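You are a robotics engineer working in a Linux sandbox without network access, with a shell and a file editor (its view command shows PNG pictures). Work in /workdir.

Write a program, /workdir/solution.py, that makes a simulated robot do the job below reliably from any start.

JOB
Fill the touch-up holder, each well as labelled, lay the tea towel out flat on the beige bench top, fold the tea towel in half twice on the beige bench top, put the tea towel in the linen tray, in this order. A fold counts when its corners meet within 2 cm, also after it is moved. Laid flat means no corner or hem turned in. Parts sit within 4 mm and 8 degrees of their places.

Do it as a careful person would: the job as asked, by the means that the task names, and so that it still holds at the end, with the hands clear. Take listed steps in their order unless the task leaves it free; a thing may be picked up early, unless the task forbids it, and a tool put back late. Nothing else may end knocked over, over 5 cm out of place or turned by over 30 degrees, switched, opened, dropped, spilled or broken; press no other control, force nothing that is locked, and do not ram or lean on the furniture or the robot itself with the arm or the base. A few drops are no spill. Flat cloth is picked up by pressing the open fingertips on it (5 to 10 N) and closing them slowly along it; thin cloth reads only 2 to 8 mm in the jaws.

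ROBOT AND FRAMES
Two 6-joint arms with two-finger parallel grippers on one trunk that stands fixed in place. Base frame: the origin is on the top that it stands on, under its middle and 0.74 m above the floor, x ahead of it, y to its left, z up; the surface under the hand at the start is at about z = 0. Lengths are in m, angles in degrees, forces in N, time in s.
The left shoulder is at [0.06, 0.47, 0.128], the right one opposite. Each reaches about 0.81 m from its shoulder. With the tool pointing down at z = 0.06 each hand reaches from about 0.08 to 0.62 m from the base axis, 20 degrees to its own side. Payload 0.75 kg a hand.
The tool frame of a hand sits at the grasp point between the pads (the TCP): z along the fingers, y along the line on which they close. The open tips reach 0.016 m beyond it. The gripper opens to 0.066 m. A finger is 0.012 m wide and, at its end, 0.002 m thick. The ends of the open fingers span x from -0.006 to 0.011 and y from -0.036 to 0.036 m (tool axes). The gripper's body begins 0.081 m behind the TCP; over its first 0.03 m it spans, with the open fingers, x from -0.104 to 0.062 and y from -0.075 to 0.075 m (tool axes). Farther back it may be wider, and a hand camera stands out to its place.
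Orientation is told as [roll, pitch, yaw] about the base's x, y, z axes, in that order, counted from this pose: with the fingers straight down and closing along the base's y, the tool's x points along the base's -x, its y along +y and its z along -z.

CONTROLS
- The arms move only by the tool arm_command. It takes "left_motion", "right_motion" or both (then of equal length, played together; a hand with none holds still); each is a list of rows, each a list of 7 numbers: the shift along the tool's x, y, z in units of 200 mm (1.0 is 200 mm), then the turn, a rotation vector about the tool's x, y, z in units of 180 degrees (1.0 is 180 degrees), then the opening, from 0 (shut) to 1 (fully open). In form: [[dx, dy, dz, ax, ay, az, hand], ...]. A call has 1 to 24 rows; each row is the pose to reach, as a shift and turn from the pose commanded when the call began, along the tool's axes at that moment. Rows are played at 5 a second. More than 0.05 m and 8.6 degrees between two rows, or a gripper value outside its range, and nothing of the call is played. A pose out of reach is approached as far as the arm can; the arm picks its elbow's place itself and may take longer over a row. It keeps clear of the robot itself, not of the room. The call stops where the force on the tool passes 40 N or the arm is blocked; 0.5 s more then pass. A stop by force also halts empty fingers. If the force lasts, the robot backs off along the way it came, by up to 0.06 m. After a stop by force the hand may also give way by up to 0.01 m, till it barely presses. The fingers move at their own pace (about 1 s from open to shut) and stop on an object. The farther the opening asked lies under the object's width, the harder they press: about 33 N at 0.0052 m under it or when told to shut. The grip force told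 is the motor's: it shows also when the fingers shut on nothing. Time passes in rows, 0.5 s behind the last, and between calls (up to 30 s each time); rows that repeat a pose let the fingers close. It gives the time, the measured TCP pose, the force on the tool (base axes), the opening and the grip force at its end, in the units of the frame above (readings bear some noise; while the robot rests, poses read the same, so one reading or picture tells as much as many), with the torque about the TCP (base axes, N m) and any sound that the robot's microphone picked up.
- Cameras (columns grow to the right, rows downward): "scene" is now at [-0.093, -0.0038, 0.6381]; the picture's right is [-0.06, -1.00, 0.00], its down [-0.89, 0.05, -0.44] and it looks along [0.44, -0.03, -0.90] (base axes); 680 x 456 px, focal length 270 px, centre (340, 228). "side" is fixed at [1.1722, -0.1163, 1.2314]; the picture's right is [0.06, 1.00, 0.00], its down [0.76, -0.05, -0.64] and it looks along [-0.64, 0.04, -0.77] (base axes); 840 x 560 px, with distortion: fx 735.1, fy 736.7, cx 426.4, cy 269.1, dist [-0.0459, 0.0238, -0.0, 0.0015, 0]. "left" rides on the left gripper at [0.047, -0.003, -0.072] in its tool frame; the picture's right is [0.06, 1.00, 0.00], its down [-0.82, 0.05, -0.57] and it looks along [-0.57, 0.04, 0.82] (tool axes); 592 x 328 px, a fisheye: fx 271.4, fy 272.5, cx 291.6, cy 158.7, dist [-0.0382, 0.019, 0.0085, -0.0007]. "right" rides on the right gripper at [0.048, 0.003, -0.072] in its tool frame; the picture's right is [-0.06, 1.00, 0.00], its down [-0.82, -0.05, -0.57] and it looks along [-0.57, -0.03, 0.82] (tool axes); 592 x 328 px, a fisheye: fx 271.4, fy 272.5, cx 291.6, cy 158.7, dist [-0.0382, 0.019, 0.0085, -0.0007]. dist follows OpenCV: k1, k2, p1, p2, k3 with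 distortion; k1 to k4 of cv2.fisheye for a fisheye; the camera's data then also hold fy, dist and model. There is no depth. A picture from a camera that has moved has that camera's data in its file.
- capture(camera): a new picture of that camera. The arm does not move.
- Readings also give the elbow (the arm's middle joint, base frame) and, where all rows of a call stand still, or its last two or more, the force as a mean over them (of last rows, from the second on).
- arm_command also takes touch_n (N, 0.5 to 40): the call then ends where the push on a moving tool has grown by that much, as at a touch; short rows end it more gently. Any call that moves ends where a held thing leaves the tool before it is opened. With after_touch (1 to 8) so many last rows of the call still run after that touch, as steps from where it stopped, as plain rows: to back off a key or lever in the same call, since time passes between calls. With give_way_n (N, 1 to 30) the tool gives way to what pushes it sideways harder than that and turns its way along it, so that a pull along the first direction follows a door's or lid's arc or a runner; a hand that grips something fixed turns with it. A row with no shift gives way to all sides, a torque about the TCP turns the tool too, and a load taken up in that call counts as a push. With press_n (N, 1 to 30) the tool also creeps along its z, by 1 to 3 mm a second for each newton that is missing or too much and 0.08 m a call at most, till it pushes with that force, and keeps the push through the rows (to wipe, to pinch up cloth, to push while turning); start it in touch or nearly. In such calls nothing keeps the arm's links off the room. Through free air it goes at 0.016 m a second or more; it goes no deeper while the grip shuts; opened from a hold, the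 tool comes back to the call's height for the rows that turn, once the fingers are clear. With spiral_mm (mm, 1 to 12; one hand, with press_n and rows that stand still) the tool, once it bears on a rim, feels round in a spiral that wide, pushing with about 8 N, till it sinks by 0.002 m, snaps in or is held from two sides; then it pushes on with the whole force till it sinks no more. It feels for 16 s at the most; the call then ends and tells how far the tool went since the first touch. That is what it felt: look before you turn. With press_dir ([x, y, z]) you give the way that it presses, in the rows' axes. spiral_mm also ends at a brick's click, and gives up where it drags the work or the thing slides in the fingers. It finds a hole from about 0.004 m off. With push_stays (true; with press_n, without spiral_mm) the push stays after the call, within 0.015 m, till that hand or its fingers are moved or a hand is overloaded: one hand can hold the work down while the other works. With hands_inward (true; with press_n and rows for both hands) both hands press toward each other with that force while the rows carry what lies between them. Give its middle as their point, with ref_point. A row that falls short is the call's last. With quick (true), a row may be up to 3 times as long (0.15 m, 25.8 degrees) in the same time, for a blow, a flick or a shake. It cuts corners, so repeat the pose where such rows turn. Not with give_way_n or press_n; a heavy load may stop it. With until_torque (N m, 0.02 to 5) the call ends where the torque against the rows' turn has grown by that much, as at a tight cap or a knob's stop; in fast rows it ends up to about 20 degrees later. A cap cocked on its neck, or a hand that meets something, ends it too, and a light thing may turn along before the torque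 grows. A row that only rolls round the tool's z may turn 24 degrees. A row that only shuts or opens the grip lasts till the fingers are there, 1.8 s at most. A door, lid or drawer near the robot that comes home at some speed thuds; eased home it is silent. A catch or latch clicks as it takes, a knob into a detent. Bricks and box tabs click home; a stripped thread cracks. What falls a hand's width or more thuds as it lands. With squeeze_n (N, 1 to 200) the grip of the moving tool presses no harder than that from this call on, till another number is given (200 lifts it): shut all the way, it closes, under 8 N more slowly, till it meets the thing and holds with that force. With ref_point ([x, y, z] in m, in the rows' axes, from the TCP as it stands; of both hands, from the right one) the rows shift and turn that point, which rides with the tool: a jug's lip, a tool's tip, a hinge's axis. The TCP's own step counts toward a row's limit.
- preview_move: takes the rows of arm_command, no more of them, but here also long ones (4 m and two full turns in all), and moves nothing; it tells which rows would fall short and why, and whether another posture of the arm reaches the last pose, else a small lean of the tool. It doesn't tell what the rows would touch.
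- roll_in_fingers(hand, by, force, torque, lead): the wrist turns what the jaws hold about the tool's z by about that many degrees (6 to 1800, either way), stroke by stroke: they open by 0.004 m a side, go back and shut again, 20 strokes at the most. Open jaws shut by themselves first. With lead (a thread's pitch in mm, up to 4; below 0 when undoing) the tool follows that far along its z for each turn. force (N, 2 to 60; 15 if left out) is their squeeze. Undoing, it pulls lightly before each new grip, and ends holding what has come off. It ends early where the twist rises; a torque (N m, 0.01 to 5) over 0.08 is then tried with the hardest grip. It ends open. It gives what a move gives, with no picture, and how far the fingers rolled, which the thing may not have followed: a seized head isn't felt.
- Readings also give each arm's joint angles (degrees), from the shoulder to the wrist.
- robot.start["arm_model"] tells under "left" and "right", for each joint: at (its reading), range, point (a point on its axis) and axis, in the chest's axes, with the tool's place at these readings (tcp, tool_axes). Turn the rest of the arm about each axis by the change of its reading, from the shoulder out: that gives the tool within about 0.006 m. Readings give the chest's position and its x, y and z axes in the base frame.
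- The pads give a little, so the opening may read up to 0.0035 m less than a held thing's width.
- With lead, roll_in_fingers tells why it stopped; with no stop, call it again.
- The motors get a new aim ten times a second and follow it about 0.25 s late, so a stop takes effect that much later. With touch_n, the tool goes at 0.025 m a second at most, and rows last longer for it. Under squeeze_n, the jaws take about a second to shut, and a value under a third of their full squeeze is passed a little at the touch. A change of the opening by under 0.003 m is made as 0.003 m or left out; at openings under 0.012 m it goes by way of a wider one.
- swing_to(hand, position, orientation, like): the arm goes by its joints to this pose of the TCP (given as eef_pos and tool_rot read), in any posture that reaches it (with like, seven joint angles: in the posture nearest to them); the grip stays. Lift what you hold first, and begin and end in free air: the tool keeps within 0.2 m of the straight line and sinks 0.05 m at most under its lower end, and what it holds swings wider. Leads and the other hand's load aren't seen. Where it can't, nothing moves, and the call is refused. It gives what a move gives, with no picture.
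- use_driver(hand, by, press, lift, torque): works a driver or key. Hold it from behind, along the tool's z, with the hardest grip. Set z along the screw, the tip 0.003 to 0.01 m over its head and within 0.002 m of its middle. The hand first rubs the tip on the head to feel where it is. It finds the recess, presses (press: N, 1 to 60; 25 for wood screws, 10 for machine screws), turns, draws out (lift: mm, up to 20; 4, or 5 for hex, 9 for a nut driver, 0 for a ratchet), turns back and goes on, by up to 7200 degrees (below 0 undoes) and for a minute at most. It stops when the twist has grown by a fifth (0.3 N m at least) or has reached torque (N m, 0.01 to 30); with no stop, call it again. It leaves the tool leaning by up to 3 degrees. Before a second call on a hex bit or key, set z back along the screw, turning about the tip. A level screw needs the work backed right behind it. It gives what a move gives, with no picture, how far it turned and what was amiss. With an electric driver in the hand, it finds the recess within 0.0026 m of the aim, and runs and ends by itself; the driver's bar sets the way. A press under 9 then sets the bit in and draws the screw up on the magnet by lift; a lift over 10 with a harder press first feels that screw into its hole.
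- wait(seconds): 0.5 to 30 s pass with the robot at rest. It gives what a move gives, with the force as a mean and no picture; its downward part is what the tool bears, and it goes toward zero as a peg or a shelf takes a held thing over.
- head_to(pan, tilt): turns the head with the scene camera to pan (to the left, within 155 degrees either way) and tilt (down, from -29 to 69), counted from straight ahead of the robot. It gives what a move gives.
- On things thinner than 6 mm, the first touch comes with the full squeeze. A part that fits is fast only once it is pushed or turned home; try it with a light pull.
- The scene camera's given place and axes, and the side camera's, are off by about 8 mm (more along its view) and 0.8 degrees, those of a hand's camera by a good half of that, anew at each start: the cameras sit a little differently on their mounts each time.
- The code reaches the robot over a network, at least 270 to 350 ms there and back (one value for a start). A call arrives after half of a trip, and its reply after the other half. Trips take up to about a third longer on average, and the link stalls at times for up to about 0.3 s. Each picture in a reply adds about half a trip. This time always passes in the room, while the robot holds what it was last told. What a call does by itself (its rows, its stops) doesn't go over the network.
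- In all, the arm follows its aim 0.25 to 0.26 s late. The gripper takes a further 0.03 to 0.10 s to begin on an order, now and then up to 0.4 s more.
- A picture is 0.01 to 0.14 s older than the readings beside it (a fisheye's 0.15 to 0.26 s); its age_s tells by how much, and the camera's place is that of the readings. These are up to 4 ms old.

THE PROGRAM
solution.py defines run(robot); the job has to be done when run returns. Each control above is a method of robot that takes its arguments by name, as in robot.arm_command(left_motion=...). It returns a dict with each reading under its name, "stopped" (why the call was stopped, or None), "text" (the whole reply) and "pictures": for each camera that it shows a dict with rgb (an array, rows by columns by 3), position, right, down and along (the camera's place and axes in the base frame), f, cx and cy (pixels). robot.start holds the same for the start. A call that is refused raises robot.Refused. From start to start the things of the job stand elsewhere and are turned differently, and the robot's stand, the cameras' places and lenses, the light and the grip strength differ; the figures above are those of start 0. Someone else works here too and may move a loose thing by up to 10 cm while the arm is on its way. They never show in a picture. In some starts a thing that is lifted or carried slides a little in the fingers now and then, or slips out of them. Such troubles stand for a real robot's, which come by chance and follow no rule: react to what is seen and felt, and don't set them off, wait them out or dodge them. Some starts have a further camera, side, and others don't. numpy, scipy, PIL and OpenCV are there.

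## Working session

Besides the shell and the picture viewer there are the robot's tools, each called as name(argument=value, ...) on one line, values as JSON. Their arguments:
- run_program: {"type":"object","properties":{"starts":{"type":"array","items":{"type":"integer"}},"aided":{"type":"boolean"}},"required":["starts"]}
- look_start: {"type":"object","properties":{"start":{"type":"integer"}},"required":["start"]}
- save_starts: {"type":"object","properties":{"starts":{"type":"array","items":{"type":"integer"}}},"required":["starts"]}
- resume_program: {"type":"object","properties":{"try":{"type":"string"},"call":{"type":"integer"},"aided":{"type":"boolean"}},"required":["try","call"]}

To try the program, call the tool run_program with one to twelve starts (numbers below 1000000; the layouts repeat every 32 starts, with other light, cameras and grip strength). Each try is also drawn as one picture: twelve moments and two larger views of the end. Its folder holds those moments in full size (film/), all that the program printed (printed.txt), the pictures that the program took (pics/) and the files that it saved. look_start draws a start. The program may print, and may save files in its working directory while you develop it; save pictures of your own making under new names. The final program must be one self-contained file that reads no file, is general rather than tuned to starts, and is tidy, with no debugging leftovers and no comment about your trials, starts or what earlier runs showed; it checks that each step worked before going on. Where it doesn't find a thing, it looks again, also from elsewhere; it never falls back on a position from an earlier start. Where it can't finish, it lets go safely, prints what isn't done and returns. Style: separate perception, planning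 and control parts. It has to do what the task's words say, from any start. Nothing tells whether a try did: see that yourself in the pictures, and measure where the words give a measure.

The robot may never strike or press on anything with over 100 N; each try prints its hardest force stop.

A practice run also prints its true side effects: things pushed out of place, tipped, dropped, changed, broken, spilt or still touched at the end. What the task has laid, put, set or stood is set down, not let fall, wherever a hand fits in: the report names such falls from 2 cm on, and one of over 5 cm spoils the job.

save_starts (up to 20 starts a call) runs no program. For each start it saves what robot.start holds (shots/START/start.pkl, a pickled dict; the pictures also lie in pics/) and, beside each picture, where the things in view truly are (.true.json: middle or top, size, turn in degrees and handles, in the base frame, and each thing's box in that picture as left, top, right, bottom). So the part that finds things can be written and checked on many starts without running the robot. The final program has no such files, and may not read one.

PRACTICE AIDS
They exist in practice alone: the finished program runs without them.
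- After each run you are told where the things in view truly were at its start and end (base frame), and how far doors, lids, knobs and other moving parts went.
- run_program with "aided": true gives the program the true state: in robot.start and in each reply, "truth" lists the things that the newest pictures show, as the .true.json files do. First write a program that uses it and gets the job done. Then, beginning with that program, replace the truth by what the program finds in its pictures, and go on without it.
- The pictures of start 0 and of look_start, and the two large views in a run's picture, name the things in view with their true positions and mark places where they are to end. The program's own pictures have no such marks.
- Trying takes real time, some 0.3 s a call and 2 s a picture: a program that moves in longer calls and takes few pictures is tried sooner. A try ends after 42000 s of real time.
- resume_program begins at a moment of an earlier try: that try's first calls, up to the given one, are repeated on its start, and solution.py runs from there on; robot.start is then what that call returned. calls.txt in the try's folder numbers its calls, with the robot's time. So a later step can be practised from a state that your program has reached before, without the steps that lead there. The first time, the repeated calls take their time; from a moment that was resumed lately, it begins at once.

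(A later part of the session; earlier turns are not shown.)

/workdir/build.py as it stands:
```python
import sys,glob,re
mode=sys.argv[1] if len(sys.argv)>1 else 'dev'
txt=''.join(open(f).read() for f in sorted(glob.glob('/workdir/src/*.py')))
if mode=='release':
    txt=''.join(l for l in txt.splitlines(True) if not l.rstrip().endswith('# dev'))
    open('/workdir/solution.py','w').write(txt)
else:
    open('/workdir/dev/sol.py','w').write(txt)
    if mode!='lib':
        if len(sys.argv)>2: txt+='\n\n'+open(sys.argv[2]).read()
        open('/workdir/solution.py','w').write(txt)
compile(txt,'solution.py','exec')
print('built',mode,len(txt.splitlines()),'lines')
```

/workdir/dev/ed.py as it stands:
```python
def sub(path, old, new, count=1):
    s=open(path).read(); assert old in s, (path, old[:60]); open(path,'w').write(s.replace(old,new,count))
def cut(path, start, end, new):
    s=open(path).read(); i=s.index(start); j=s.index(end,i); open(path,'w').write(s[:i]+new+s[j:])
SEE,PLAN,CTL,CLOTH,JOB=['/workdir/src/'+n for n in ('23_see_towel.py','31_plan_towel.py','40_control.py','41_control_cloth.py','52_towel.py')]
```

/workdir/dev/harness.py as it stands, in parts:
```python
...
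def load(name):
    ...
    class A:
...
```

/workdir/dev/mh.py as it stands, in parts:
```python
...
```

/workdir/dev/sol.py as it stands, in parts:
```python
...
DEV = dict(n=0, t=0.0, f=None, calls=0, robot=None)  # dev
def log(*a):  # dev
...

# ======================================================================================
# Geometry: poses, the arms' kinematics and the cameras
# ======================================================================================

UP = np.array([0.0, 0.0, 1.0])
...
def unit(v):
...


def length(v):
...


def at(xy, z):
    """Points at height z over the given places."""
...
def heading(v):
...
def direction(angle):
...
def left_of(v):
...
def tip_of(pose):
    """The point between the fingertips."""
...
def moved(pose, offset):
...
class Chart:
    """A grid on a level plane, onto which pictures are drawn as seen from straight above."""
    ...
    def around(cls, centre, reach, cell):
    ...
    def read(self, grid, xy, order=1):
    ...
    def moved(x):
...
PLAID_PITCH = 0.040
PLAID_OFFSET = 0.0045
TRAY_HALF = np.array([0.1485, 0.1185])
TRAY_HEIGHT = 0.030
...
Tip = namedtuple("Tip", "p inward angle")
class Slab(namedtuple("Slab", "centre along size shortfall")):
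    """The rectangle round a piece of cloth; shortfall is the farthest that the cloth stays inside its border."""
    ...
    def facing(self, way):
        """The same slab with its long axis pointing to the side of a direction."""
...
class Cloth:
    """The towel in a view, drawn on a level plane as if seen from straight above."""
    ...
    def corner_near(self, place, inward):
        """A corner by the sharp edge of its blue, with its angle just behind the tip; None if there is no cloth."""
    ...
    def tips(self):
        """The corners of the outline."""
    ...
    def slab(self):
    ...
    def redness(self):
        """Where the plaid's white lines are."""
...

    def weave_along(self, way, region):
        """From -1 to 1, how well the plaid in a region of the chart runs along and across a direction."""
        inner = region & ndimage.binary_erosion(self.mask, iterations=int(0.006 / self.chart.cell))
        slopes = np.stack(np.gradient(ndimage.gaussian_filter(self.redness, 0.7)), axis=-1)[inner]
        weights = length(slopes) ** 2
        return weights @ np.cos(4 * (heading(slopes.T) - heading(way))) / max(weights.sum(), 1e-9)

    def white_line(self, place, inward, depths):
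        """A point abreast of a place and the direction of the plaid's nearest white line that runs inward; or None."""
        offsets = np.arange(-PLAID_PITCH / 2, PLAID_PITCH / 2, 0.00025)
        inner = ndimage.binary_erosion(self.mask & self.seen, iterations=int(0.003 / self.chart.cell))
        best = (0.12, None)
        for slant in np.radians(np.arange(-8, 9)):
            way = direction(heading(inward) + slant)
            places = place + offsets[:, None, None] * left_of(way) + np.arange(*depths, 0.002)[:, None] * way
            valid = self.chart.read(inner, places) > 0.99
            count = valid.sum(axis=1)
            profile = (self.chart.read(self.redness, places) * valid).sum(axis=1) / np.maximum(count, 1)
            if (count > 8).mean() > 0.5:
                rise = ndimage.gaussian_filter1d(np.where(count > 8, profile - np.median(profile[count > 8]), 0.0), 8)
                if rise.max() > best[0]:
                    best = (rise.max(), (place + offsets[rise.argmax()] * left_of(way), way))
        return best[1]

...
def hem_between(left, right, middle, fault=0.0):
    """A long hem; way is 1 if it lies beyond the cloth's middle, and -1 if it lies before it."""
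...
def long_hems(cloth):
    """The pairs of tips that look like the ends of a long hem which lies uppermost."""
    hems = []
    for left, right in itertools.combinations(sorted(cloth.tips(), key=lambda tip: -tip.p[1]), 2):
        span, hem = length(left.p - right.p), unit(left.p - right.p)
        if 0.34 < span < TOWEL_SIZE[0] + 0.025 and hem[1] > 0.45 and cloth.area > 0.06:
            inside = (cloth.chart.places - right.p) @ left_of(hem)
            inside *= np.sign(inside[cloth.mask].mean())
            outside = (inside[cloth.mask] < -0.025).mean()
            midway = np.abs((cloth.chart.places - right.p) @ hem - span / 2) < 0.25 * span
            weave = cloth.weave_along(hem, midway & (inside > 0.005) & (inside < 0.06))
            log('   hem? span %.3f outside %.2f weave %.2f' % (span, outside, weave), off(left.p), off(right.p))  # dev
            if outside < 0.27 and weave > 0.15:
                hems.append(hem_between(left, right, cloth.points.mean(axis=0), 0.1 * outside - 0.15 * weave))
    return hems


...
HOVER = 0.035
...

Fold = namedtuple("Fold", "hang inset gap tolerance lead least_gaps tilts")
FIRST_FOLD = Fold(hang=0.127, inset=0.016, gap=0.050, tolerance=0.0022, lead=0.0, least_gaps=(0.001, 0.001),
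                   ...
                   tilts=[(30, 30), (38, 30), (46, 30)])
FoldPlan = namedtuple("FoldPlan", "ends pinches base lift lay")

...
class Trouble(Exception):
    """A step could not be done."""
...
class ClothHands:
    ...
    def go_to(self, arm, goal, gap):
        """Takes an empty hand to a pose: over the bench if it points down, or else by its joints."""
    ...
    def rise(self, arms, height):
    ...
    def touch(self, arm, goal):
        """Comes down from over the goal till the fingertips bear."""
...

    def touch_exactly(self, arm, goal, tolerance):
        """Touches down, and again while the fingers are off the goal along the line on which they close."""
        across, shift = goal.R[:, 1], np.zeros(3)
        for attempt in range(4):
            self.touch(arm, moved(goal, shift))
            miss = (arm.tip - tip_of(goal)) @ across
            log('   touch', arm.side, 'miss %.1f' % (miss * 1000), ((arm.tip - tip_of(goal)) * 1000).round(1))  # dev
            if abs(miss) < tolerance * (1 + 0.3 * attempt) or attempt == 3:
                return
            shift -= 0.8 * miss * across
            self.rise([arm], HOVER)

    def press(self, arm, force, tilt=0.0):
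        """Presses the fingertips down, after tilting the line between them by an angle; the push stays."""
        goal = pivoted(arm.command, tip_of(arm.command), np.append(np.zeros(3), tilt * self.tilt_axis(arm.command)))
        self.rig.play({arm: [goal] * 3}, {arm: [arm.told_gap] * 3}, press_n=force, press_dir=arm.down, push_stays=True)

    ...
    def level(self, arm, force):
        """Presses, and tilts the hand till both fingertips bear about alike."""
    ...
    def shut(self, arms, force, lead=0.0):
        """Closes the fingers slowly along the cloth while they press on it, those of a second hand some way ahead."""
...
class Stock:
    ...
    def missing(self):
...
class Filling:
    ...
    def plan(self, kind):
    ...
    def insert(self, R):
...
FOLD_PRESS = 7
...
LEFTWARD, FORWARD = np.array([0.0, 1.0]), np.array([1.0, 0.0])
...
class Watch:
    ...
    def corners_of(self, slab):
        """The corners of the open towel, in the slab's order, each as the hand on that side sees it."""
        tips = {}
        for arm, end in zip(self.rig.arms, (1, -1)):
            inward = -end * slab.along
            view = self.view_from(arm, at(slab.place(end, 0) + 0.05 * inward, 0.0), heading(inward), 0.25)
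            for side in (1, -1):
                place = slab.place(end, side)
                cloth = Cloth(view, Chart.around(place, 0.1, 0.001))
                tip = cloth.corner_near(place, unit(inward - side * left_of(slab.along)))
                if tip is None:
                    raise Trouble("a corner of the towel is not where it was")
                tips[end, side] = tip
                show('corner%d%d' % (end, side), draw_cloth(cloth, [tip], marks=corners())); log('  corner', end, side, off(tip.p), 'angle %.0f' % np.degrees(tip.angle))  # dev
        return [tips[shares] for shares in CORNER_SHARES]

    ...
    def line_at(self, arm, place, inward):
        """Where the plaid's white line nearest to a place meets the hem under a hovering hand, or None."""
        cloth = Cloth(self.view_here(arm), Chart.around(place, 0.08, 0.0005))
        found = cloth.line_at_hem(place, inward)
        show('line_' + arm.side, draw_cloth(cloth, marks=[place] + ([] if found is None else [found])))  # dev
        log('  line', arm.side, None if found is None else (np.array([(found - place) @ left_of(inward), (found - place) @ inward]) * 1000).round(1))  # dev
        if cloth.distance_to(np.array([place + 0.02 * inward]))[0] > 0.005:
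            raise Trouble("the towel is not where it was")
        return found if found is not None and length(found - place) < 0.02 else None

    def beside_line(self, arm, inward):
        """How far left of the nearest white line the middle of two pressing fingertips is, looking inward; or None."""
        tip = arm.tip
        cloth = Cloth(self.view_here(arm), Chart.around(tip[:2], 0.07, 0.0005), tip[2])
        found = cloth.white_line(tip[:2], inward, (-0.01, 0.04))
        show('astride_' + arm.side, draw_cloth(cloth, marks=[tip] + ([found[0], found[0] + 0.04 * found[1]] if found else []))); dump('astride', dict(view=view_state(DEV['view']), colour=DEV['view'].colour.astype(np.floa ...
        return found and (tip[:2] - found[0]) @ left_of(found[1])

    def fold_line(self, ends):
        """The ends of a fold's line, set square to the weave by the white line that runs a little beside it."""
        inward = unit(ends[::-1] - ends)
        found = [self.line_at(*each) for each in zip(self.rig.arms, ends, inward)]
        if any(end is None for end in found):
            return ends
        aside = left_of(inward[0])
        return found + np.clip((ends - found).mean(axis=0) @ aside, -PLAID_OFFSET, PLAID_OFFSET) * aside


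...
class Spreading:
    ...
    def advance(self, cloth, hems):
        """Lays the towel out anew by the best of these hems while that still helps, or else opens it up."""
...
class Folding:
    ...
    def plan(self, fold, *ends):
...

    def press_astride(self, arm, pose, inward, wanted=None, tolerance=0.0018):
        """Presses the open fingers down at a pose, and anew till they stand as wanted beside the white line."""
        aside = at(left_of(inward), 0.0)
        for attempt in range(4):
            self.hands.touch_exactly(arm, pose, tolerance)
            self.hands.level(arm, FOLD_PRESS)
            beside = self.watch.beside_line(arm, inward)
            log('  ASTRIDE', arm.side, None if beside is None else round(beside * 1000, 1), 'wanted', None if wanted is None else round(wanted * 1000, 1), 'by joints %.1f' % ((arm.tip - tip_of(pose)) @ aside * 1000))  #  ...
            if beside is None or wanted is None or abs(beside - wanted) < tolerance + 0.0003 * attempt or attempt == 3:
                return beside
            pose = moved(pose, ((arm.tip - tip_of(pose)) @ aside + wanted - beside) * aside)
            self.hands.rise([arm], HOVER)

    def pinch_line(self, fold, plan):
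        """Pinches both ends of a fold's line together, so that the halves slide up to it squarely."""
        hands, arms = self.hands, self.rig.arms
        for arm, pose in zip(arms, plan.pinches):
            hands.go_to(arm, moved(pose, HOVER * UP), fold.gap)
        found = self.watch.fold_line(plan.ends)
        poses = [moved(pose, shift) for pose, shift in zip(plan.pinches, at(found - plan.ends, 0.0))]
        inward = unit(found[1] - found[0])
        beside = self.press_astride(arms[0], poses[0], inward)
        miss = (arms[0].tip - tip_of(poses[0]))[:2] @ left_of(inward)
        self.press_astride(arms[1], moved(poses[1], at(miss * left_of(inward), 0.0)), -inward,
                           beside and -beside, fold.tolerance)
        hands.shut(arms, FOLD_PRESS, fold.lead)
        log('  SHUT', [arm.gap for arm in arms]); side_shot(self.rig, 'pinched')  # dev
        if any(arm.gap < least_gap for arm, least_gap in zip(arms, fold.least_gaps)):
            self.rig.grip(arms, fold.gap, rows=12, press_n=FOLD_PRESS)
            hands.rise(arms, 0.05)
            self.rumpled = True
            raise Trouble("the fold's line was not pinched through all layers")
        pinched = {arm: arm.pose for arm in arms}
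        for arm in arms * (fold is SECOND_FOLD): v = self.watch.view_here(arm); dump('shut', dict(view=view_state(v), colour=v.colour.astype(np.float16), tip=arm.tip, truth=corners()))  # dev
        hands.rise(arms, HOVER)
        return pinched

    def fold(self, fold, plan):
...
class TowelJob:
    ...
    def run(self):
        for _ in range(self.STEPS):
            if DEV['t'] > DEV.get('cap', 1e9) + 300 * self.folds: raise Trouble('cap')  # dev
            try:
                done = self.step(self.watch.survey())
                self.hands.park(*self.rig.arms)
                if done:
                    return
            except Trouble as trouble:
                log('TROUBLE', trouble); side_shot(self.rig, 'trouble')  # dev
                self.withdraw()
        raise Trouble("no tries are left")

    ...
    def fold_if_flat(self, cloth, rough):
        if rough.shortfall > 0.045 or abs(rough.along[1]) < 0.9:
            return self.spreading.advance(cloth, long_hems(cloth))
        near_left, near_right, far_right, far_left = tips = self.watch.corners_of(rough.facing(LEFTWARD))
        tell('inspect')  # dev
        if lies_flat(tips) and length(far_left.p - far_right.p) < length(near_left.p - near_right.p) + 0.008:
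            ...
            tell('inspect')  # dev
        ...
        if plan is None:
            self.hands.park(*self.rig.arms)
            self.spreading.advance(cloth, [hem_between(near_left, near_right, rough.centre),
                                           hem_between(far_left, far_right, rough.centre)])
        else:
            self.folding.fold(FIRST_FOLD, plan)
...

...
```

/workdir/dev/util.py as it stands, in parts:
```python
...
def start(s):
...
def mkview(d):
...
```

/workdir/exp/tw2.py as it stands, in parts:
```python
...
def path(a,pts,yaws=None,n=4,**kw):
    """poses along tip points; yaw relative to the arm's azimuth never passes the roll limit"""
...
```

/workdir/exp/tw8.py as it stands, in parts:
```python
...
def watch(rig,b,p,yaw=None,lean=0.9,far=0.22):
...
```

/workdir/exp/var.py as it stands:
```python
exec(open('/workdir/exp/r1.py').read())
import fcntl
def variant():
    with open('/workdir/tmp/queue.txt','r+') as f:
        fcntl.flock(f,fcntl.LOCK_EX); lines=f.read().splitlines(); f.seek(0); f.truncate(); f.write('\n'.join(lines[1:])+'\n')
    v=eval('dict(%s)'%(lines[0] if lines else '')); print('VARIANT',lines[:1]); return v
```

```bash
cd /workdir; grep -v "stopped\| lay \|holder\|tray" runs/080_start3/log.txt | cut -c1-180 | sed -n '6,$p'; python3 dev/mh.py 080_start3 4 340 130,430,190,440 pinched lift fold_hang fold_down
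```

```text
[25 717]   size [436. 149.] shortfall 6 turn -3.8 [ 0.314  -0.0262]
[25 717]    fold plan (30, 30) [ 0.178 -0.01 ] [array([ 25., -94.]), array([30., 86.])] room [0.022, 0.03] margin [0.2, 0.06]
[28 724]   line left [-2.4  7. ]
[29 724]   line right [ 4.  -2.4]
[31 729]    touch left miss 6.2 [ 5.8 -6.2 10.2]
[35 735]    touch left miss -3.1 [-3.2 -1.3  9.3]
[39 741]    touch left miss -0.5 [-0.7 -2.7  9.4]
[42 746]    level left 1.26/2.03/3 0.53/0.54/8 -0.17/-0.14/9 at [0.3194 0.0235 0.0105]
[43 746]   ASTRIDE left 5.5 wanted None by joints 1.3
[45 750]    touch right miss -0.9 [1.1 2.6 3.7]
[49 756]    touch right miss -2.6 [2.9 4.6 3.9]
[53 762]    touch right miss 0.6 [-0.4  3.3  4.2]
[55 764]    level right -0.97/-1.04/5 -0.05/-0.20/8 at [ 0.3114 -0.0838  0.0049]
[56 764]   ASTRIDE right -8.0 wanted -5.5 by joints -0.7
[60 771]    touch right miss -3.7 [4.  3.8 6.9]
[63 775]    touch right miss -0.3 [0.7 6.7 7. ]
[65 778]    level right -1.31/-1.19/10 0.02/0.24/7 at [ 0.309  -0.0822  0.0049]
[66 778]   ASTRIDE right -7.5 wanted -5.5 by joints 0.0
[70 784]    touch right miss -4.5 [4.9 6.  9.4]
[73 789]    touch right miss 0.8 [-0.5  4.6  5.4]
[75 792]    level right -1.40/-1.40/10 -0.05/0.28/6 at [ 0.3048 -0.0861  0.0048]
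[76 792]   ASTRIDE right -4.8 wanted -5.5 by joints 1.9
[78 801]   SHUT [0.0048, 0.0044]
[79 801] pinched TRUE [[504, 38, 3], [512, 33, 1], [125, 61, 1], [125, 63, 3]] 01 10 32 3 03 380 12 388 02 380 13 388 open 0.46 top 0.025
[86 808] lift TRUE [[458, 67, 1], [483, 41, 1], [148, 63, 1], [147, 65, 3]] 01 36 32 3 03 311 12 336 02 310 13 337 open 0.39 top 0.093
[86 808]      [array([0.3189, 0.027 , 0.0811]), array([ 0.3038, -0.0744,  0.079 ])]
[88 810] lift TRUE [[389, 79, 1], [416, 55, 1], [219, 62, 1], [218, 64, 3]] 01 36 32 3 03 172 12 197 02 171 13 198 open 0.25 top 0.161
[88 810]      [array([0.3195, 0.0264, 0.1501]), array([ 0.3059, -0.0702,  0.1467])]
[90 812] lift TRUE [[309, 72, 29], [317, 54, 11], [313, 51, 10], [311, 53, 12]] 01 27 32 3 03 26 12 5 02 29 13 6 open 0.06 top 0.231
[90 812]      [array([0.3218, 0.0252, 0.2202]), array([ 0.3082, -0.0656,  0.2165])]
[92 814] lift TRUE [[340, 75, 69], [349, 58, 51], [346, 56, 50], [339, 56, 53]] 01 26 32 8 03 25 12 4 02 28 13 10 open 0.05 top 0.271
[92 814]      [array([0.3497, 0.028 , 0.2607]), array([ 0.3382, -0.063 ,  0.2572])]
[94 816] lift TRUE [[401, 80, 56], [410, 66, 38], [406, 64, 37], [399, 66, 40]] 01 25 32 8 03 21 12 5 02 25 13 11 open 0.05 top 0.255
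[94 816]      [array([0.4142, 0.0324, 0.2481]), array([ 0.4061, -0.0609,  0.2377])]
[100 825]    pull [0.096 0.1   0.104 0.108] [2.  4.5 5.9 7.8] 0.0048 0.0034
[101 825] fold_hang TRUE [[477, 83, 23], [482, 65, 3], [477, 64, 3], [472, 67, 5]] 01 27 32 6 03 25 12 5 02 28 13 10 open 0.05 top 0.222
[101 825]    tips [array([0.4849, 0.0433, 0.2151]), array([ 0.4795, -0.0649,  0.2099])] from left tip [196. 213. 213. 212.]
[114 842] fold_down TRUE [[356, 87, 1], [375, 68, 3], [371, 66, 2], [367, 68, 1]] 01 27 32 5 03 22 12 5 02 26 13 8 open 0.26 top 0.029
[123 866] packet TRUE [[354, 86, 1], [374, 68, 3], [370, 66, 2], [366, 67, 1]] 01 27 32 4 03 22 12 5 02 26 13 8 open 0.27 top 0.023
[123 866]   size [228. 163.] shortfall 14 turn 0.0 [ 0.2672 -0.0035]
8
```

View /workdir/tmp/a.png

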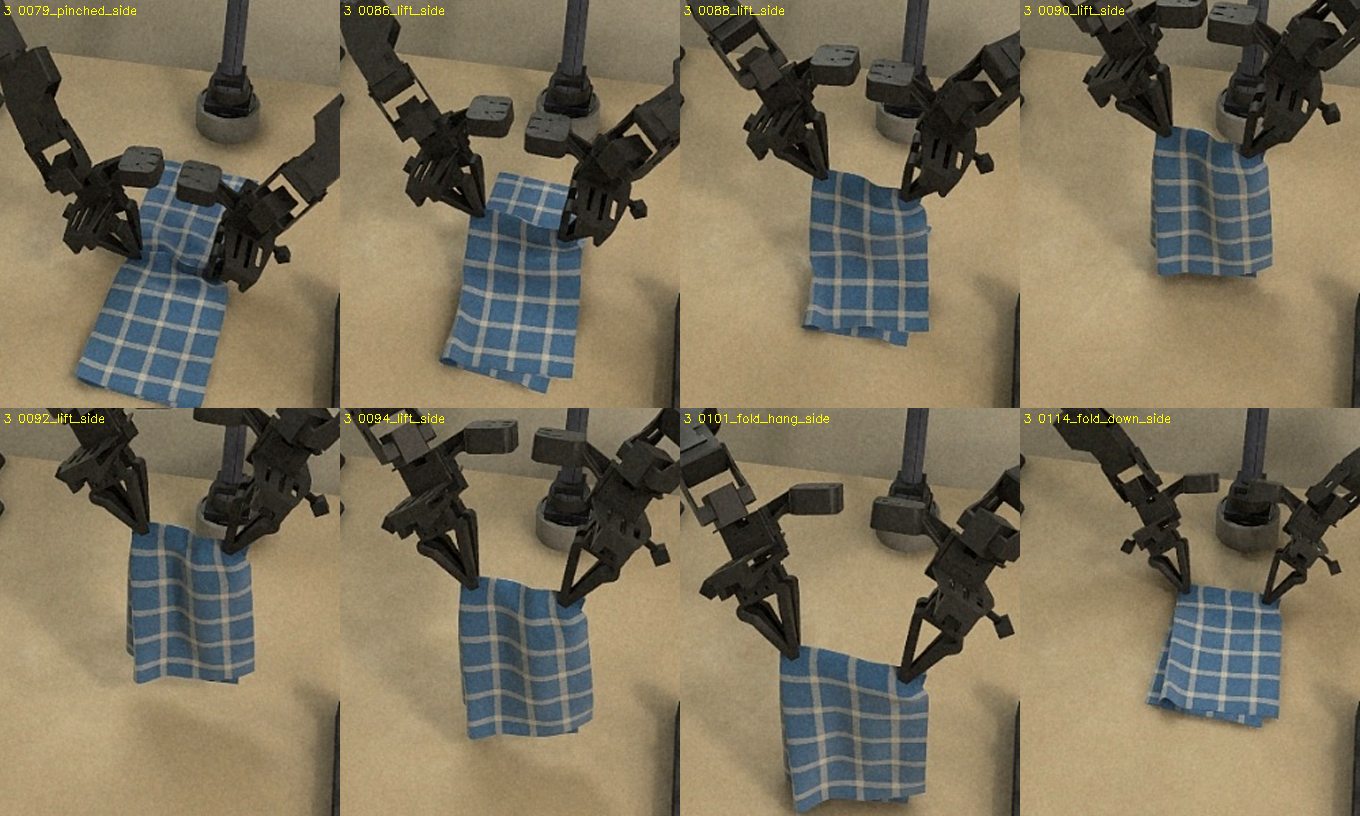

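```bash
cd /workdir && cat > tmp/e4.py <<'E'
import sys; sys.path.insert(0,'/workdir/dev')
from ed import *
cut(JOB,"    def press_astride(self","        hands.shut(arms, FOLD_PRESS, fold.lead)",'''    def press_astride(self, arm, goal, inward, tolerance):
        """Presses the open fingers down near a pose, anew till the white line runs midway between them."""
        aside, pose = at(left_of(inward), 0.0), goal

        def miss():
            beside = self.watch.beside_line(arm, inward)
            log('  ASTRIDE', arm.side, beside and round(beside * 1000, 1), 'by joints', ((arm.tip - tip_of(goal)) @ np.column_stack([aside, at(inward, 0)]) * 1000).round(1))  # dev
            return (arm.tip - tip_of(goal)) @ aside if beside is None else beside - DEV.get('beside', 0) * np.sign(aside[0])

        for allowed in tolerance * np.array([1.0, 1.0, 1.1, 1.3, 1.5, 2.0, 3.0, np.inf]):
            self.hands.touch(arm, pose)
            off_line = miss()
            if abs(off_line) < allowed + 0.001:
                self.hands.level(arm, FOLD_PRESS)
                off_line = miss()
                if abs(off_line) < allowed:
                    return
            too_deep = (arm.tip - tip_of(goal))[:2] @ inward
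            pose = moved(pose, -0.8 * off_line * aside - 0.5 * too_deep * at(inward, 0.0))
            self.hands.rise([arm], HOVER)

    def pinch_line(self, fold, plan):
        """Pinches both ends of a fold's line together, so that the halves slide up to it squarely."""
        hands, arms = self.hands, self.rig.arms
        for arm, pose in zip(arms, plan.pinches):
            hands.go_to(arm, moved(pose, HOVER * UP), fold.gap)
        for arm, pose, end, inward in zip(arms, plan.pinches, plan.ends, unit(plan.ends[::-1] - plan.ends)):
            found = self.watch.line_at(arm, end, inward)
            self.press_astride(arm, moved(pose, at(found - end, 0.0)), inward, fold.tolerance)
''')
cut(JOB,"    def fold_line(self, ends):","\n\n# ======","")
sub(JOB,"        return found if found is not None and length(found - place) < 0.02 else None","        return found if found is not None and length(found - place) < 0.02 else place")
sub(JOB,"meets the hem under a hovering hand, or None.","meets the hem under a hovering hand, if it shows.")
sub(JOB,"left_of(found[1])\n\n\n\n","left_of(found[1])\n\n\n")
cut(CLOTH,"    def touch_exactly(self","    def press(self","")
E
python3 tmp/e4.py; echo "beside=0.0005" > tmp/queue.txt; python3 build.py dev exp/f2.py; cat > dev/t74.py <<'E'
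from util import *
import sol,glob,pickle
from sol import *
for f in sorted(glob.glob('/workdir/runs/0[678]*/d*above.pkl')):
    d=pickle.load(open(f,'rb')); v=mkview(d['view']); v.colour=d['colour'].astype(np.float32); s=Slab(*d['slab'])
    if s.size[0]<0.4: continue
    c=Cloth(v,Chart.around(s.centre,0.27,0.0005),0.004); s=c.slab().facing(FORWARD)
    t=np.arange(-0.24,0.24,0.00025); P=s.centre+t[:,None,None]*s.along+np.arange(-0.01,0.03,0.002)[:,None]*left_of(s.along)
    r=ndimage.gaussian_filter1d(c.chart.read(c.redness,P).mean(1),8); m=c.chart.read(c.mask,P).mean(1)>0.5
    pk=[i for i in range(60,len(t)-60) if m[i-20] and m[i+20] and r[i]==r[i-20:i+21].max() and r[i]>np.median(r[m])+0.1]
    print(f[14:-10],(t[m][[0,-1]]*1000).round(1),(t[pk]*1000).round(1))
E
cd dev; python3 t74.py
```

```text
built dev 3094 lines
073_start10/d0599 [-212.7  218. ] [-194.5 -154.5 -114.2  -76.   -37.7    0.3   38.3   76.3  114.3  152.8  193. ]
073_start3/d0412 [-216.  218.] [-200.2 -160.7 -121.   -82.   -42.7   -3.2   36.3   75.3  114.5  153.5  193. ]
074_start3/d0006 [-219.   217.5] [-202.7 -163.2  -43.2   -3.7   35.8   74.8  192.8]
075_start3/d0006 [-219.2  217.3] [-202.7 -163.2  -43.7   -4.    35.3   74.5  192.5]
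076_start3/d0006 [-219.5  217.5] [-203.  -163.2  -43.7   -4.    35.5   74.8  192.5]
077_start3/d0006 [-219.5  217.3] [-203.  -163.2  -44.    -4.2   35.3   74.3  192.3]
079_start3/d0025 [-216.2  218. ] [-200.  -160.5 -120.7  -81.7  -42.5   -3.    36.3   75.5  114.8  153.8  193. ]
079_start3/d0097 [-214.7  214. ] [-198.5 -159.2 -119.7  -81.5  -43.2   -5.    32.8   71.5  110.8  149.5  189. ]
080_start3/d0025 [-215.5  216.8] [-199.2 -160.  -120.2  -81.5  -42.7   -3.5   35.8   74.8  113.5  152.5  191.8]
```

resume_program(try="073_start3", call=391, aided=true)

```text
start 3: the program ran to its end; ended at 895 s after 149 calls; force stops 0; side effects: none; picture: runs/081_start3/film.png
truly, at the start (base frame, m): cleaner bottle middle [0.02, 0.119, 0.053], turned 103.0 degrees; swab tube middle [0.246, 0.178, 0.043], turned -152.0 degrees; cavity paint pot middle [0.138, 0.194, 0.03], turned 89.0 degrees; primer pot middle [0.128, 0.013, 0.03], turned 33.0 degrees; thinner bottle middle [0.149, 0.367, 0.04], turned -27.0 degrees; polish jar middle [0.267, 0.046, 0.028], turned 110.0 degrees; grease pot middle [0.061, 0.225, 0.028], turned 131.0 degrees; brush tube middle [0.097, 0.32, 0.043], turned -17.0 degrees; sanding paste pot middle [0.368, 0.143, 0.028], turned -160.0 degrees; tea towel middle [0.422, -0.061, 0.026], its own corners [[0.414, -0.081, 0.001], [0.311, -0.14, 0.027], [0.391, 0.006, 0.001], [0.54, -0.034, 0.001]], 20% lying open; beige bench top top [0.21, -0.07, 0.0], turned 90.0 degrees; tray top [0.36, -0.465, 0.004], turned 90.0 degrees; touch-up holder middle [0.425, 0.27, 0.016], turned 90.0 degrees
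truly, at the end (base frame, m): cleaner bottle middle [0.358, 0.211, 0.059], turned 108.0 degrees; swab tube middle [0.359, 0.27, 0.049], turned -129.0 degrees; cavity paint pot middle [0.36, 0.329, 0.036], turned 139.0 degrees; primer pot middle [0.42, 0.21, 0.036], turned 78.0 degrees; thinner bottle middle [0.421, 0.269, 0.046], turned -113.0 degrees; polish jar middle [0.421, 0.33, 0.034], turned 148.0 degrees; grease pot middle [0.48, 0.21, 0.034], turned -172.0 degrees; brush tube middle [0.48, 0.27, 0.049], turned 32.0 degrees; sanding paste pot middle [0.482, 0.33, 0.034], turned -132.0 degrees; tea towel middle [0.267, 0.002, 0.003], its own corners [[0.366, 0.077, 0.006], [0.374, 0.074, 0.004], [0.37, 0.072, 0.002], [0.364, 0.074, 0.001]], 26% lying open; beige bench top top [0.21, -0.07, 0.0], turned 90.0 degrees; tray top [0.36, -0.465, 0.004], turned 90.0 degrees; touch-up holder middle [0.425, 0.27, 0.016], turned 90.0 degrees; steel parts dish middle [0.07, 0.76, 0.191], turned 90.0 degrees
VARIANT ['beside=0.0005']
```

```bash
cd /workdir; grep -v "stopped\| lay \|holder\|tray" runs/081_start3/log.txt | cut -c1-170 | sed -n '8,$p'
```

```text
[28 724]   line left [-2.1  7. ]
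[31 727]   ASTRIDE left 2.2 by joints [3.6 4.1]
[34 732]    level left 1.79/1.12/8 0.19/-1.03/9 0.09/-0.11/9 at [0.3205 0.0277 0.0105]
[35 732]   ASTRIDE left 2.5 by joints [2.8 4.9]
[40 738]   ASTRIDE left 4.0 by joints [1.  0.3]
[44 744]   ASTRIDE left 6.8 by joints [0.2 3.6]
[49 751]   ASTRIDE left 2.2 by joints [-6.9 -1.4]
[51 754]    level left 1.25/1.32/3 0.52/0.11/10 at [0.3135 0.0324 0.0105]
[52 754]   ASTRIDE left 2.5 by joints [-4.6  0.8]
[57 761]   ASTRIDE left 2.0 by joints [-8.  -1.2]
[59 764]    level left 2.23/0.74/5 0.43/-0.13/9 at [0.3126 0.0317 0.0105]
[60 764]   ASTRIDE left 2.7 by joints [-5.5  1.7]
[65 771]   ASTRIDE left 1.7 by joints [-10.4  -3.1]
[67 774]    level left 1.34/1.09/4 0.44/-0.13/10 at [0.3087 0.0357 0.0103]
[68 774]   ASTRIDE left 2.0 by joints [-9.8 -2. ]
[69 774]   line right [10.4  6.5]
[72 779]   ASTRIDE right -2.5 by joints [-1.4  2.1]
[77 786]   ASTRIDE right -1.5 by joints [0.2 2. ]
[79 789]    level right -0.64/-1.31/5 -0.15/-0.49/10 at [ 0.301  -0.0697  0.0049]
[80 789]   ASTRIDE right -2.8 by joints [-1.1  7. ]
[85 796]   ASTRIDE right 0.5 by joints [ 3.  -1.5]
[87 799]    level right -1.37/-1.49/9 -0.03/0.26/7 at [ 0.2955 -0.0771  0.0045]
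[88 799]   ASTRIDE right 1.2 by joints [ 3.7 -0.9]
[93 805]   ASTRIDE right -4.7 by joints [-2.3  2.5]
[97 810]   ASTRIDE right 0.7 by joints [4.4 0.2]
[99 814]    level right -1.21/-1.30/12 -0.12/0.02/7 at [ 0.2939 -0.0759  0.0049]
[100 814]   ASTRIDE right 1.5 by joints [5.3 0. ]
[105 820]   ASTRIDE right -4.5 by joints [-1.2  1.4]
[109 825]   ASTRIDE right 1.2 by joints [ 4.7 -2.6]
[111 829]    level right -1.30/-1.30/8 0.05/0.16/8 at [ 0.2941 -0.0775  0.0044]
[112 829]   ASTRIDE right 1.2 by joints [ 5.  -1.5]
[114 837]   SHUT [0.0048, 0.0027]
[115 837] pinched TRUE [[504, 43, 3], [510, 41, 1], [115, 71, 1], [114, 73, 3]] 01 7 32 3 03 391 12 396 02 390 13 397 open 0.46 top 0.023
[126 854]    pull [0.101 0.104 0.109 0.112] [1.9 4.5 5.9 8.2] 0.0048 0.0027
[127 854] fold_hang TRUE [[486, 69, 15], [486, 64, 2], [480, 64, 2], [474, 68, 4]] 01 14 32 7 03 16 12 6 02 15 13 13 open 0.05 top 0.223
[127 854]    tips [array([0.4829, 0.0463, 0.2146]), array([ 0.4805, -0.0661,  0.2111])] from left tip [201. 213. 213. 212.]
[140 871] fold_down TRUE [[368, 77, 6], [376, 74, 4], [372, 72, 2], [366, 74, 1]] 01 9 32 6 03 6 12 5 02 8 13 10 open 0.26 top 0.027
[149 895] packet TRUE [[366, 77, 6], [374, 74, 4], [370, 72, 2], [364, 74, 1]] 01 9 32 6 03 6 12 5 02 8 13 10 open 0.26 top 0.016
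[149 895]   size [222. 153.] shortfall 6 turn 0.7 [ 0.2667 -0.0048]
```

```bash
cd /workdir && cat > tmp/e5.py <<'E'
import sys; sys.path.insert(0,'/workdir/dev')
from ed import *
cut(JOB,"    def press_astride(self","        hands.shut(arms, FOLD_PRESS, fold.lead)",'''    def press_astride(self, arm, goal, inward, offset, tolerance):
        """Presses the open fingers down at a pose, and anew till their middle is by an offset left of the white line."""
        aside, pose, last_miss = at(left_of(inward), 0.0), goal, 0.0
        for allowed in tolerance * np.array([1.0, 1.0, 1.1, 1.4, 1.8, np.inf]):
            self.hands.touch(arm, pose)
            self.hands.level(arm, FOLD_PRESS)
            beside, astray = self.watch.beside_line(arm, inward), arm.tip - tip_of(goal)
            miss = astray @ aside if beside is None else beside - offset
            log('  ASTRIDE', arm.side, beside and round(beside * 1000, 1), 'want %.1f' % (offset * 1000), 'by joints', (astray @ np.column_stack([aside, at(inward, 0)]) * 1000).round(1))  # dev
            if abs(miss) < allowed:
                return
            gain = 0.9 + 0.4 * np.sign(miss * last_miss)
            pose, last_miss = moved(pose, -gain * miss * aside - 0.5 * (astray[:2] @ inward) * at(inward, 0.0)), miss
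            self.hands.rise([arm], HOVER)

    def pinch_line(self, fold, plan):
        """Pinches both ends of a fold's line together, so that the halves slide up to it squarely."""
        hands, arms, inwards = self.hands, self.rig.arms, unit(plan.ends[::-1] - plan.ends)
        for arm, pose in zip(arms, plan.pinches):
            hands.go_to(arm, moved(pose, HOVER * UP), fold.gap)
        line = [self.watch.line_at(*each) for each in zip(arms, plan.ends, inwards)]
        offset = np.clip((plan.ends - line).mean(axis=0) @ left_of(inwards[0]), -fold.off_line, fold.off_line)
        log('  CENTRE beside line %.1f' % ((plan.ends - line).mean(axis=0) @ left_of(inwards[0]) * 1000), 'gap', fold.gap)  # dev
        for arm, pose, end, inward, side in zip(arms, plan.pinches, plan.ends, inwards, (1, -1)):
            place = self.watch.line_at(arm, end, inward) + side * offset * left_of(inward)
            self.press_astride(arm, moved(pose, at(place - end, 0.0)), inward, side * offset, fold.tolerance)
''')
cut(PLAN,'Fold = namedtuple("Fold"',"FoldPlan =",'''Fold = namedtuple("Fold", "hang inset gap off_line tolerance lead least_gaps tilts")
FIRST_FOLD = Fold(hang=0.127, inset=0.016, gap=0.050, off_line=0.0045, tolerance=0.0025, lead=0.0,
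                  least_gaps=(0.001, 0.001), tilts=[(14, 45), (24, 45)])
SECOND_FOLD = Fold(hang=0.197, inset=0.012, gap=0.054, off_line=0.001, tolerance=0.0015, lead=0.012,
                   least_gaps=(0.0034, 0.001), tilts=[(30, 30), (38, 30), (46, 30)])
''')
sub(SEE,"PLAID_OFFSET = 0.0045\n","")
sub(JOB,"            try:\n                done = self.step","            try:\n                done = self.step")
E
python3 tmp/e5.py; cat > exp/cap.py <<'E'
DEV.update(cap=1150, lenient=True)
_run=run
def run(robot):
    global SECOND_FOLD
    SECOND_FOLD=SECOND_FOLD._replace(gap=[0.046,0.054][int(abs(robot.start['left_eef_pos'][0])*10000)%2])
    try: _run(robot)
    except Exception:
        import traceback; log('CRASH',traceback.format_exc()); raise
E
python3 build.py dev exp/cap.py; cd dev; python3 - <<'E'
from util import *
import sol,glob,pickle
from sol import *
for r in (1,7):
    f=sorted(glob.glob('/workdir/runs/078_start%d/v*diagonal*'%r))[0]
    im=cv2.imread(f)[::-1,::-1,::-1].astype(np.float32)
    class C(Chart):
        def draw(s,*a): return im,im.sum(-1)>30
    c=Cloth(type('V',(),dict(colour=0)),C((0.0,-0.72),(0.66,0.52),0.002)); print(r,c.area); long_hems(c)
E
python3 -m pyflakes sol.py; python3 t71.py 2>&1 | tail -5
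```

```text
built dev 3083 lines
1 0.06762
[0 0]    hem? span 0.397 outside 0.09 weave 0.15 corner 0 off [207. 151.] z 0 corner 0 off [ 428. -179.] z 0
[0 0]    hem? span 0.458 outside 0.00 weave -0.13 corner 0 off [207. 151.] z 0 corner 0 off [ 167. -305.] z 0
[0 0]    hem? span 0.352 outside 0.00 weave -0.22 corner 0 off [196.  46.] z 0 corner 0 off [ 167. -305.] z 0
[0 0]    hem? span 0.398 outside 0.24 weave 0.27 corner 0 off [404.  15.] z 0 corner 0 off [ 167. -305.] z 0
7 0.063348
[0 0]    hem? span 0.379 outside 0.12 weave 0.13 corner 0 off [183. 150.] z 0 corner 0 off [ 422. -144.] z 0
[0 0]    hem? span 0.430 outside 0.00 weave -0.14 corner 0 off [183. 150.] z 0 corner 0 off [ 199. -280.] z 0
[0 0]    hem? span 0.408 outside 0.23 weave 0.06 corner 0 off [388.  82.] z 0 corner 0 off [ 199. -280.] z 0
  catch      min [-76. -18.  11. -87.  32.  36.] max [-32.  47.  98. -46.  74.  81.] step 68.0 room 0.021 links 0.094
     apart 0.051
  spread L   min [-59.   7.  49. -66.  51.  43.] max [-45.  19.  62. -32.  77.  59.] step 3.0 room 0.148 links 0.187
  spread R   min [ 35.  -9.  40.   3.  65. -52.] max [62. -3. 75. 37. 80. -5.] step 5.0 room 0.174 links 0.206
     apart 0.060
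python3.13: No module named pyflakes
```

```bash
cd /workdir && cat > tmp/e6.py <<'E'
import sys; sys.path.insert(0,'/workdir/dev')
from ed import *
cut(SEE,"    def weave_along(self","    def white_line",'''    def weave_along(self, way, region):
        """The share of the pattern in a region of the chart that comes from lines about along a direction."""
        inner = region & ndimage.binary_erosion(self.mask, iterations=int(0.004 / self.chart.cell))
        if inner.sum() * self.chart.cell ** 2 < 0.004:
            return 0.0
        places, values = self.chart.places[inner], self.redness[inner] - self.redness[inner].mean()

        def share(slant):
            across = places @ left_of(direction(heading(way) + slant))
            rows = ((across - across.min()) / 0.003).astype(int)
            return (np.bincount(rows, values) ** 2 / np.maximum(np.bincount(rows), 1)).sum() / (values @ values)

        return max(map(share, np.radians(np.arange(-8, 9, 2))))

''')
sub(SEE,"outside < 0.27 and weave > 0.15","outside < 0.3 and weave > 0.12")
sub(SEE,"0.1 * outside - 0.15 * weave","0.05 * outside - 0.2 * min(weave, 0.3)")
E
python3 tmp/e6.py; python3 build.py dev exp/cap.py; cd dev; python3 - <<'E'
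from util import *
import sol,glob,pickle
from sol import *
for f in sorted(glob.glob('/workdir/runs/078_start[17]/v*diagonal*')+glob.glob('/workdir/runs/073_start[379]/v*survey*')):
    im=cv2.imread(f)[::-1,::-1,::-1].astype(np.float32)
    class C(Chart):
        def draw(s,*a): return im,im.sum(-1)>30
    c=Cloth(type('V',(),dict(colour=0)),C((0.0,-0.72),(0.66,0.52),0.002)); sol.log=lambda *a: print(a[0][8:],end=' |'); print('\n'+f[14:-11],'%.3f'%c.area,end=' '); long_hems(c)
E
```

```text
built dev 3090 lines

073_start3/v0232 0.021 
073_start3/v0325 0.121 span 0.424 outside 0.00 weave 0.48 |span 0.408 outside 0.00 weave 0.41 |
073_start3/v0391 0.062 span 0.428 outside 0.00 weave 0.41 |span 0.451 outside 0.32 weave 0.06 |span 0.447 outside 0.33 weave 0.05 |span 0.427 outside 0.00 weave 0.41 |
073_start3/v0410 0.062 
073_start3/v0461 0.032 
073_start3/v0474 0.032 
073_start3/v0504 0.034 
073_start7/v0235 0.034 
073_start7/v0351 0.055 
073_start7/v0353 0.055 
073_start7/v0413 0.060 span 0.379 outside 0.29 weave 0.05 |span 0.399 outside 0.00 weave 0.06 |span 0.344 outside 0.00 weave 0.05 |span 0.425 outside 0.00 weave 0.06 |span 0.383 outside 0.00 weave 0.21 |
073_start7/v0490 0.053 
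073_start7/v0567 0.058 
073_start9/v0233 0.029 
073_start9/v0257 0.040 
073_start9/v0344 0.114 span 0.430 outside 0.00 weave 0.49 |span 0.415 outside 0.00 weave 0.44 |
073_start9/v0393 0.068 span 0.343 outside 0.22 weave 0.06 |span 0.391 outside 0.24 weave 0.06 |span 0.441 outside 0.27 weave 0.06 |span 0.430 outside 0.00 weave 0.44 |span 0.361 outside 0.00 weave 0.46 |span 0.414 outside 0.00 weave 0.45 |span 0.451 outside 0.32 weave 0.10 |
073_start9/v0497 0.023 
073_start9/v0628 0.117 span 0.424 outside 0.00 weave 0.44 |span 0.428 outside 0.00 weave 0.40 |
073_start9/v0636 0.117 span 0.421 outside 0.00 weave 0.44 |span 0.428 outside 0.00 weave 0.41 |
073_start9/v0644 0.117 span 0.424 outside 0.00 weave 0.45 |span 0.427 outside 0.00 weave 0.41 |
073_start9/v0652 0.117 span 0.422 outside 0.00 weave 0.43 |span 0.428 outside 0.00 weave 0.41 |
073_start9/v0660 0.117 span 0.424 outside 0.00 weave 0.44 |span 0.428 outside 0.00 weave 0.40 |
078_start1/v0164_d 0.068 span 0.397 outside 0.09 weave 0.09 |span 0.458 outside 0.00 weave 0.05 |span 0.352 outside 0.00 weave 0.06 |span 0.398 outside 0.24 weave 0.34 |
078_start7/v0158_d 0.063 span 0.379 outside 0.12 weave 0.20 |span 0.430 outside 0.00 weave 0.08 |span 0.408 outside 0.23 weave 0.35 |
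```

```bash
cd /workdir && cat > tmp/e7.py <<'E'
import sys; sys.path.insert(0,'/workdir/dev')
from ed import *
sub(SEE,"outside < 0.3 and weave > 0.12","outside < 0.3 and weave > 0.18 and inside[cloth.mask].max() > 0.175")
sub(SEE,"cloth.area > 0.06:","cloth.area > 0.052:")
sub(JOB,'''                tip = cloth.corner_near(place, unit(inward - side * left_of(slab.along)))
                if tip is None:
                    raise Trouble("a corner of the towel is not where it was")
                tips[end, side] = tip
''','''                diagonal = unit(inward - side * left_of(slab.along))
                tips[end, side] = cloth.corner_near(place, diagonal) or Tip(place, diagonal, np.pi)
                tip = tips[end, side]  # dev
''')
sub(JOB,'each as the hand on that side sees it."""','as the hand on that side sees them; blunt if missing."""')
sub(JOB,'''            self.spreading.advance(cloth, [hem_between(near_left, near_right, rough.centre),
                                           hem_between(far_left, far_right, rough.centre)])
''','''            hems = hem_between(near_left, near_right, rough.centre), hem_between(far_left, far_right, rough.centre)
            self.spreading.advance(cloth, [hem for hem in hems if max(hem.left.angle, hem.right.angle) < np.pi])
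''')
E
python3 tmp/e7.py; python3 build.py dev exp/cap.py
```

```text
built dev 3089 lines
```

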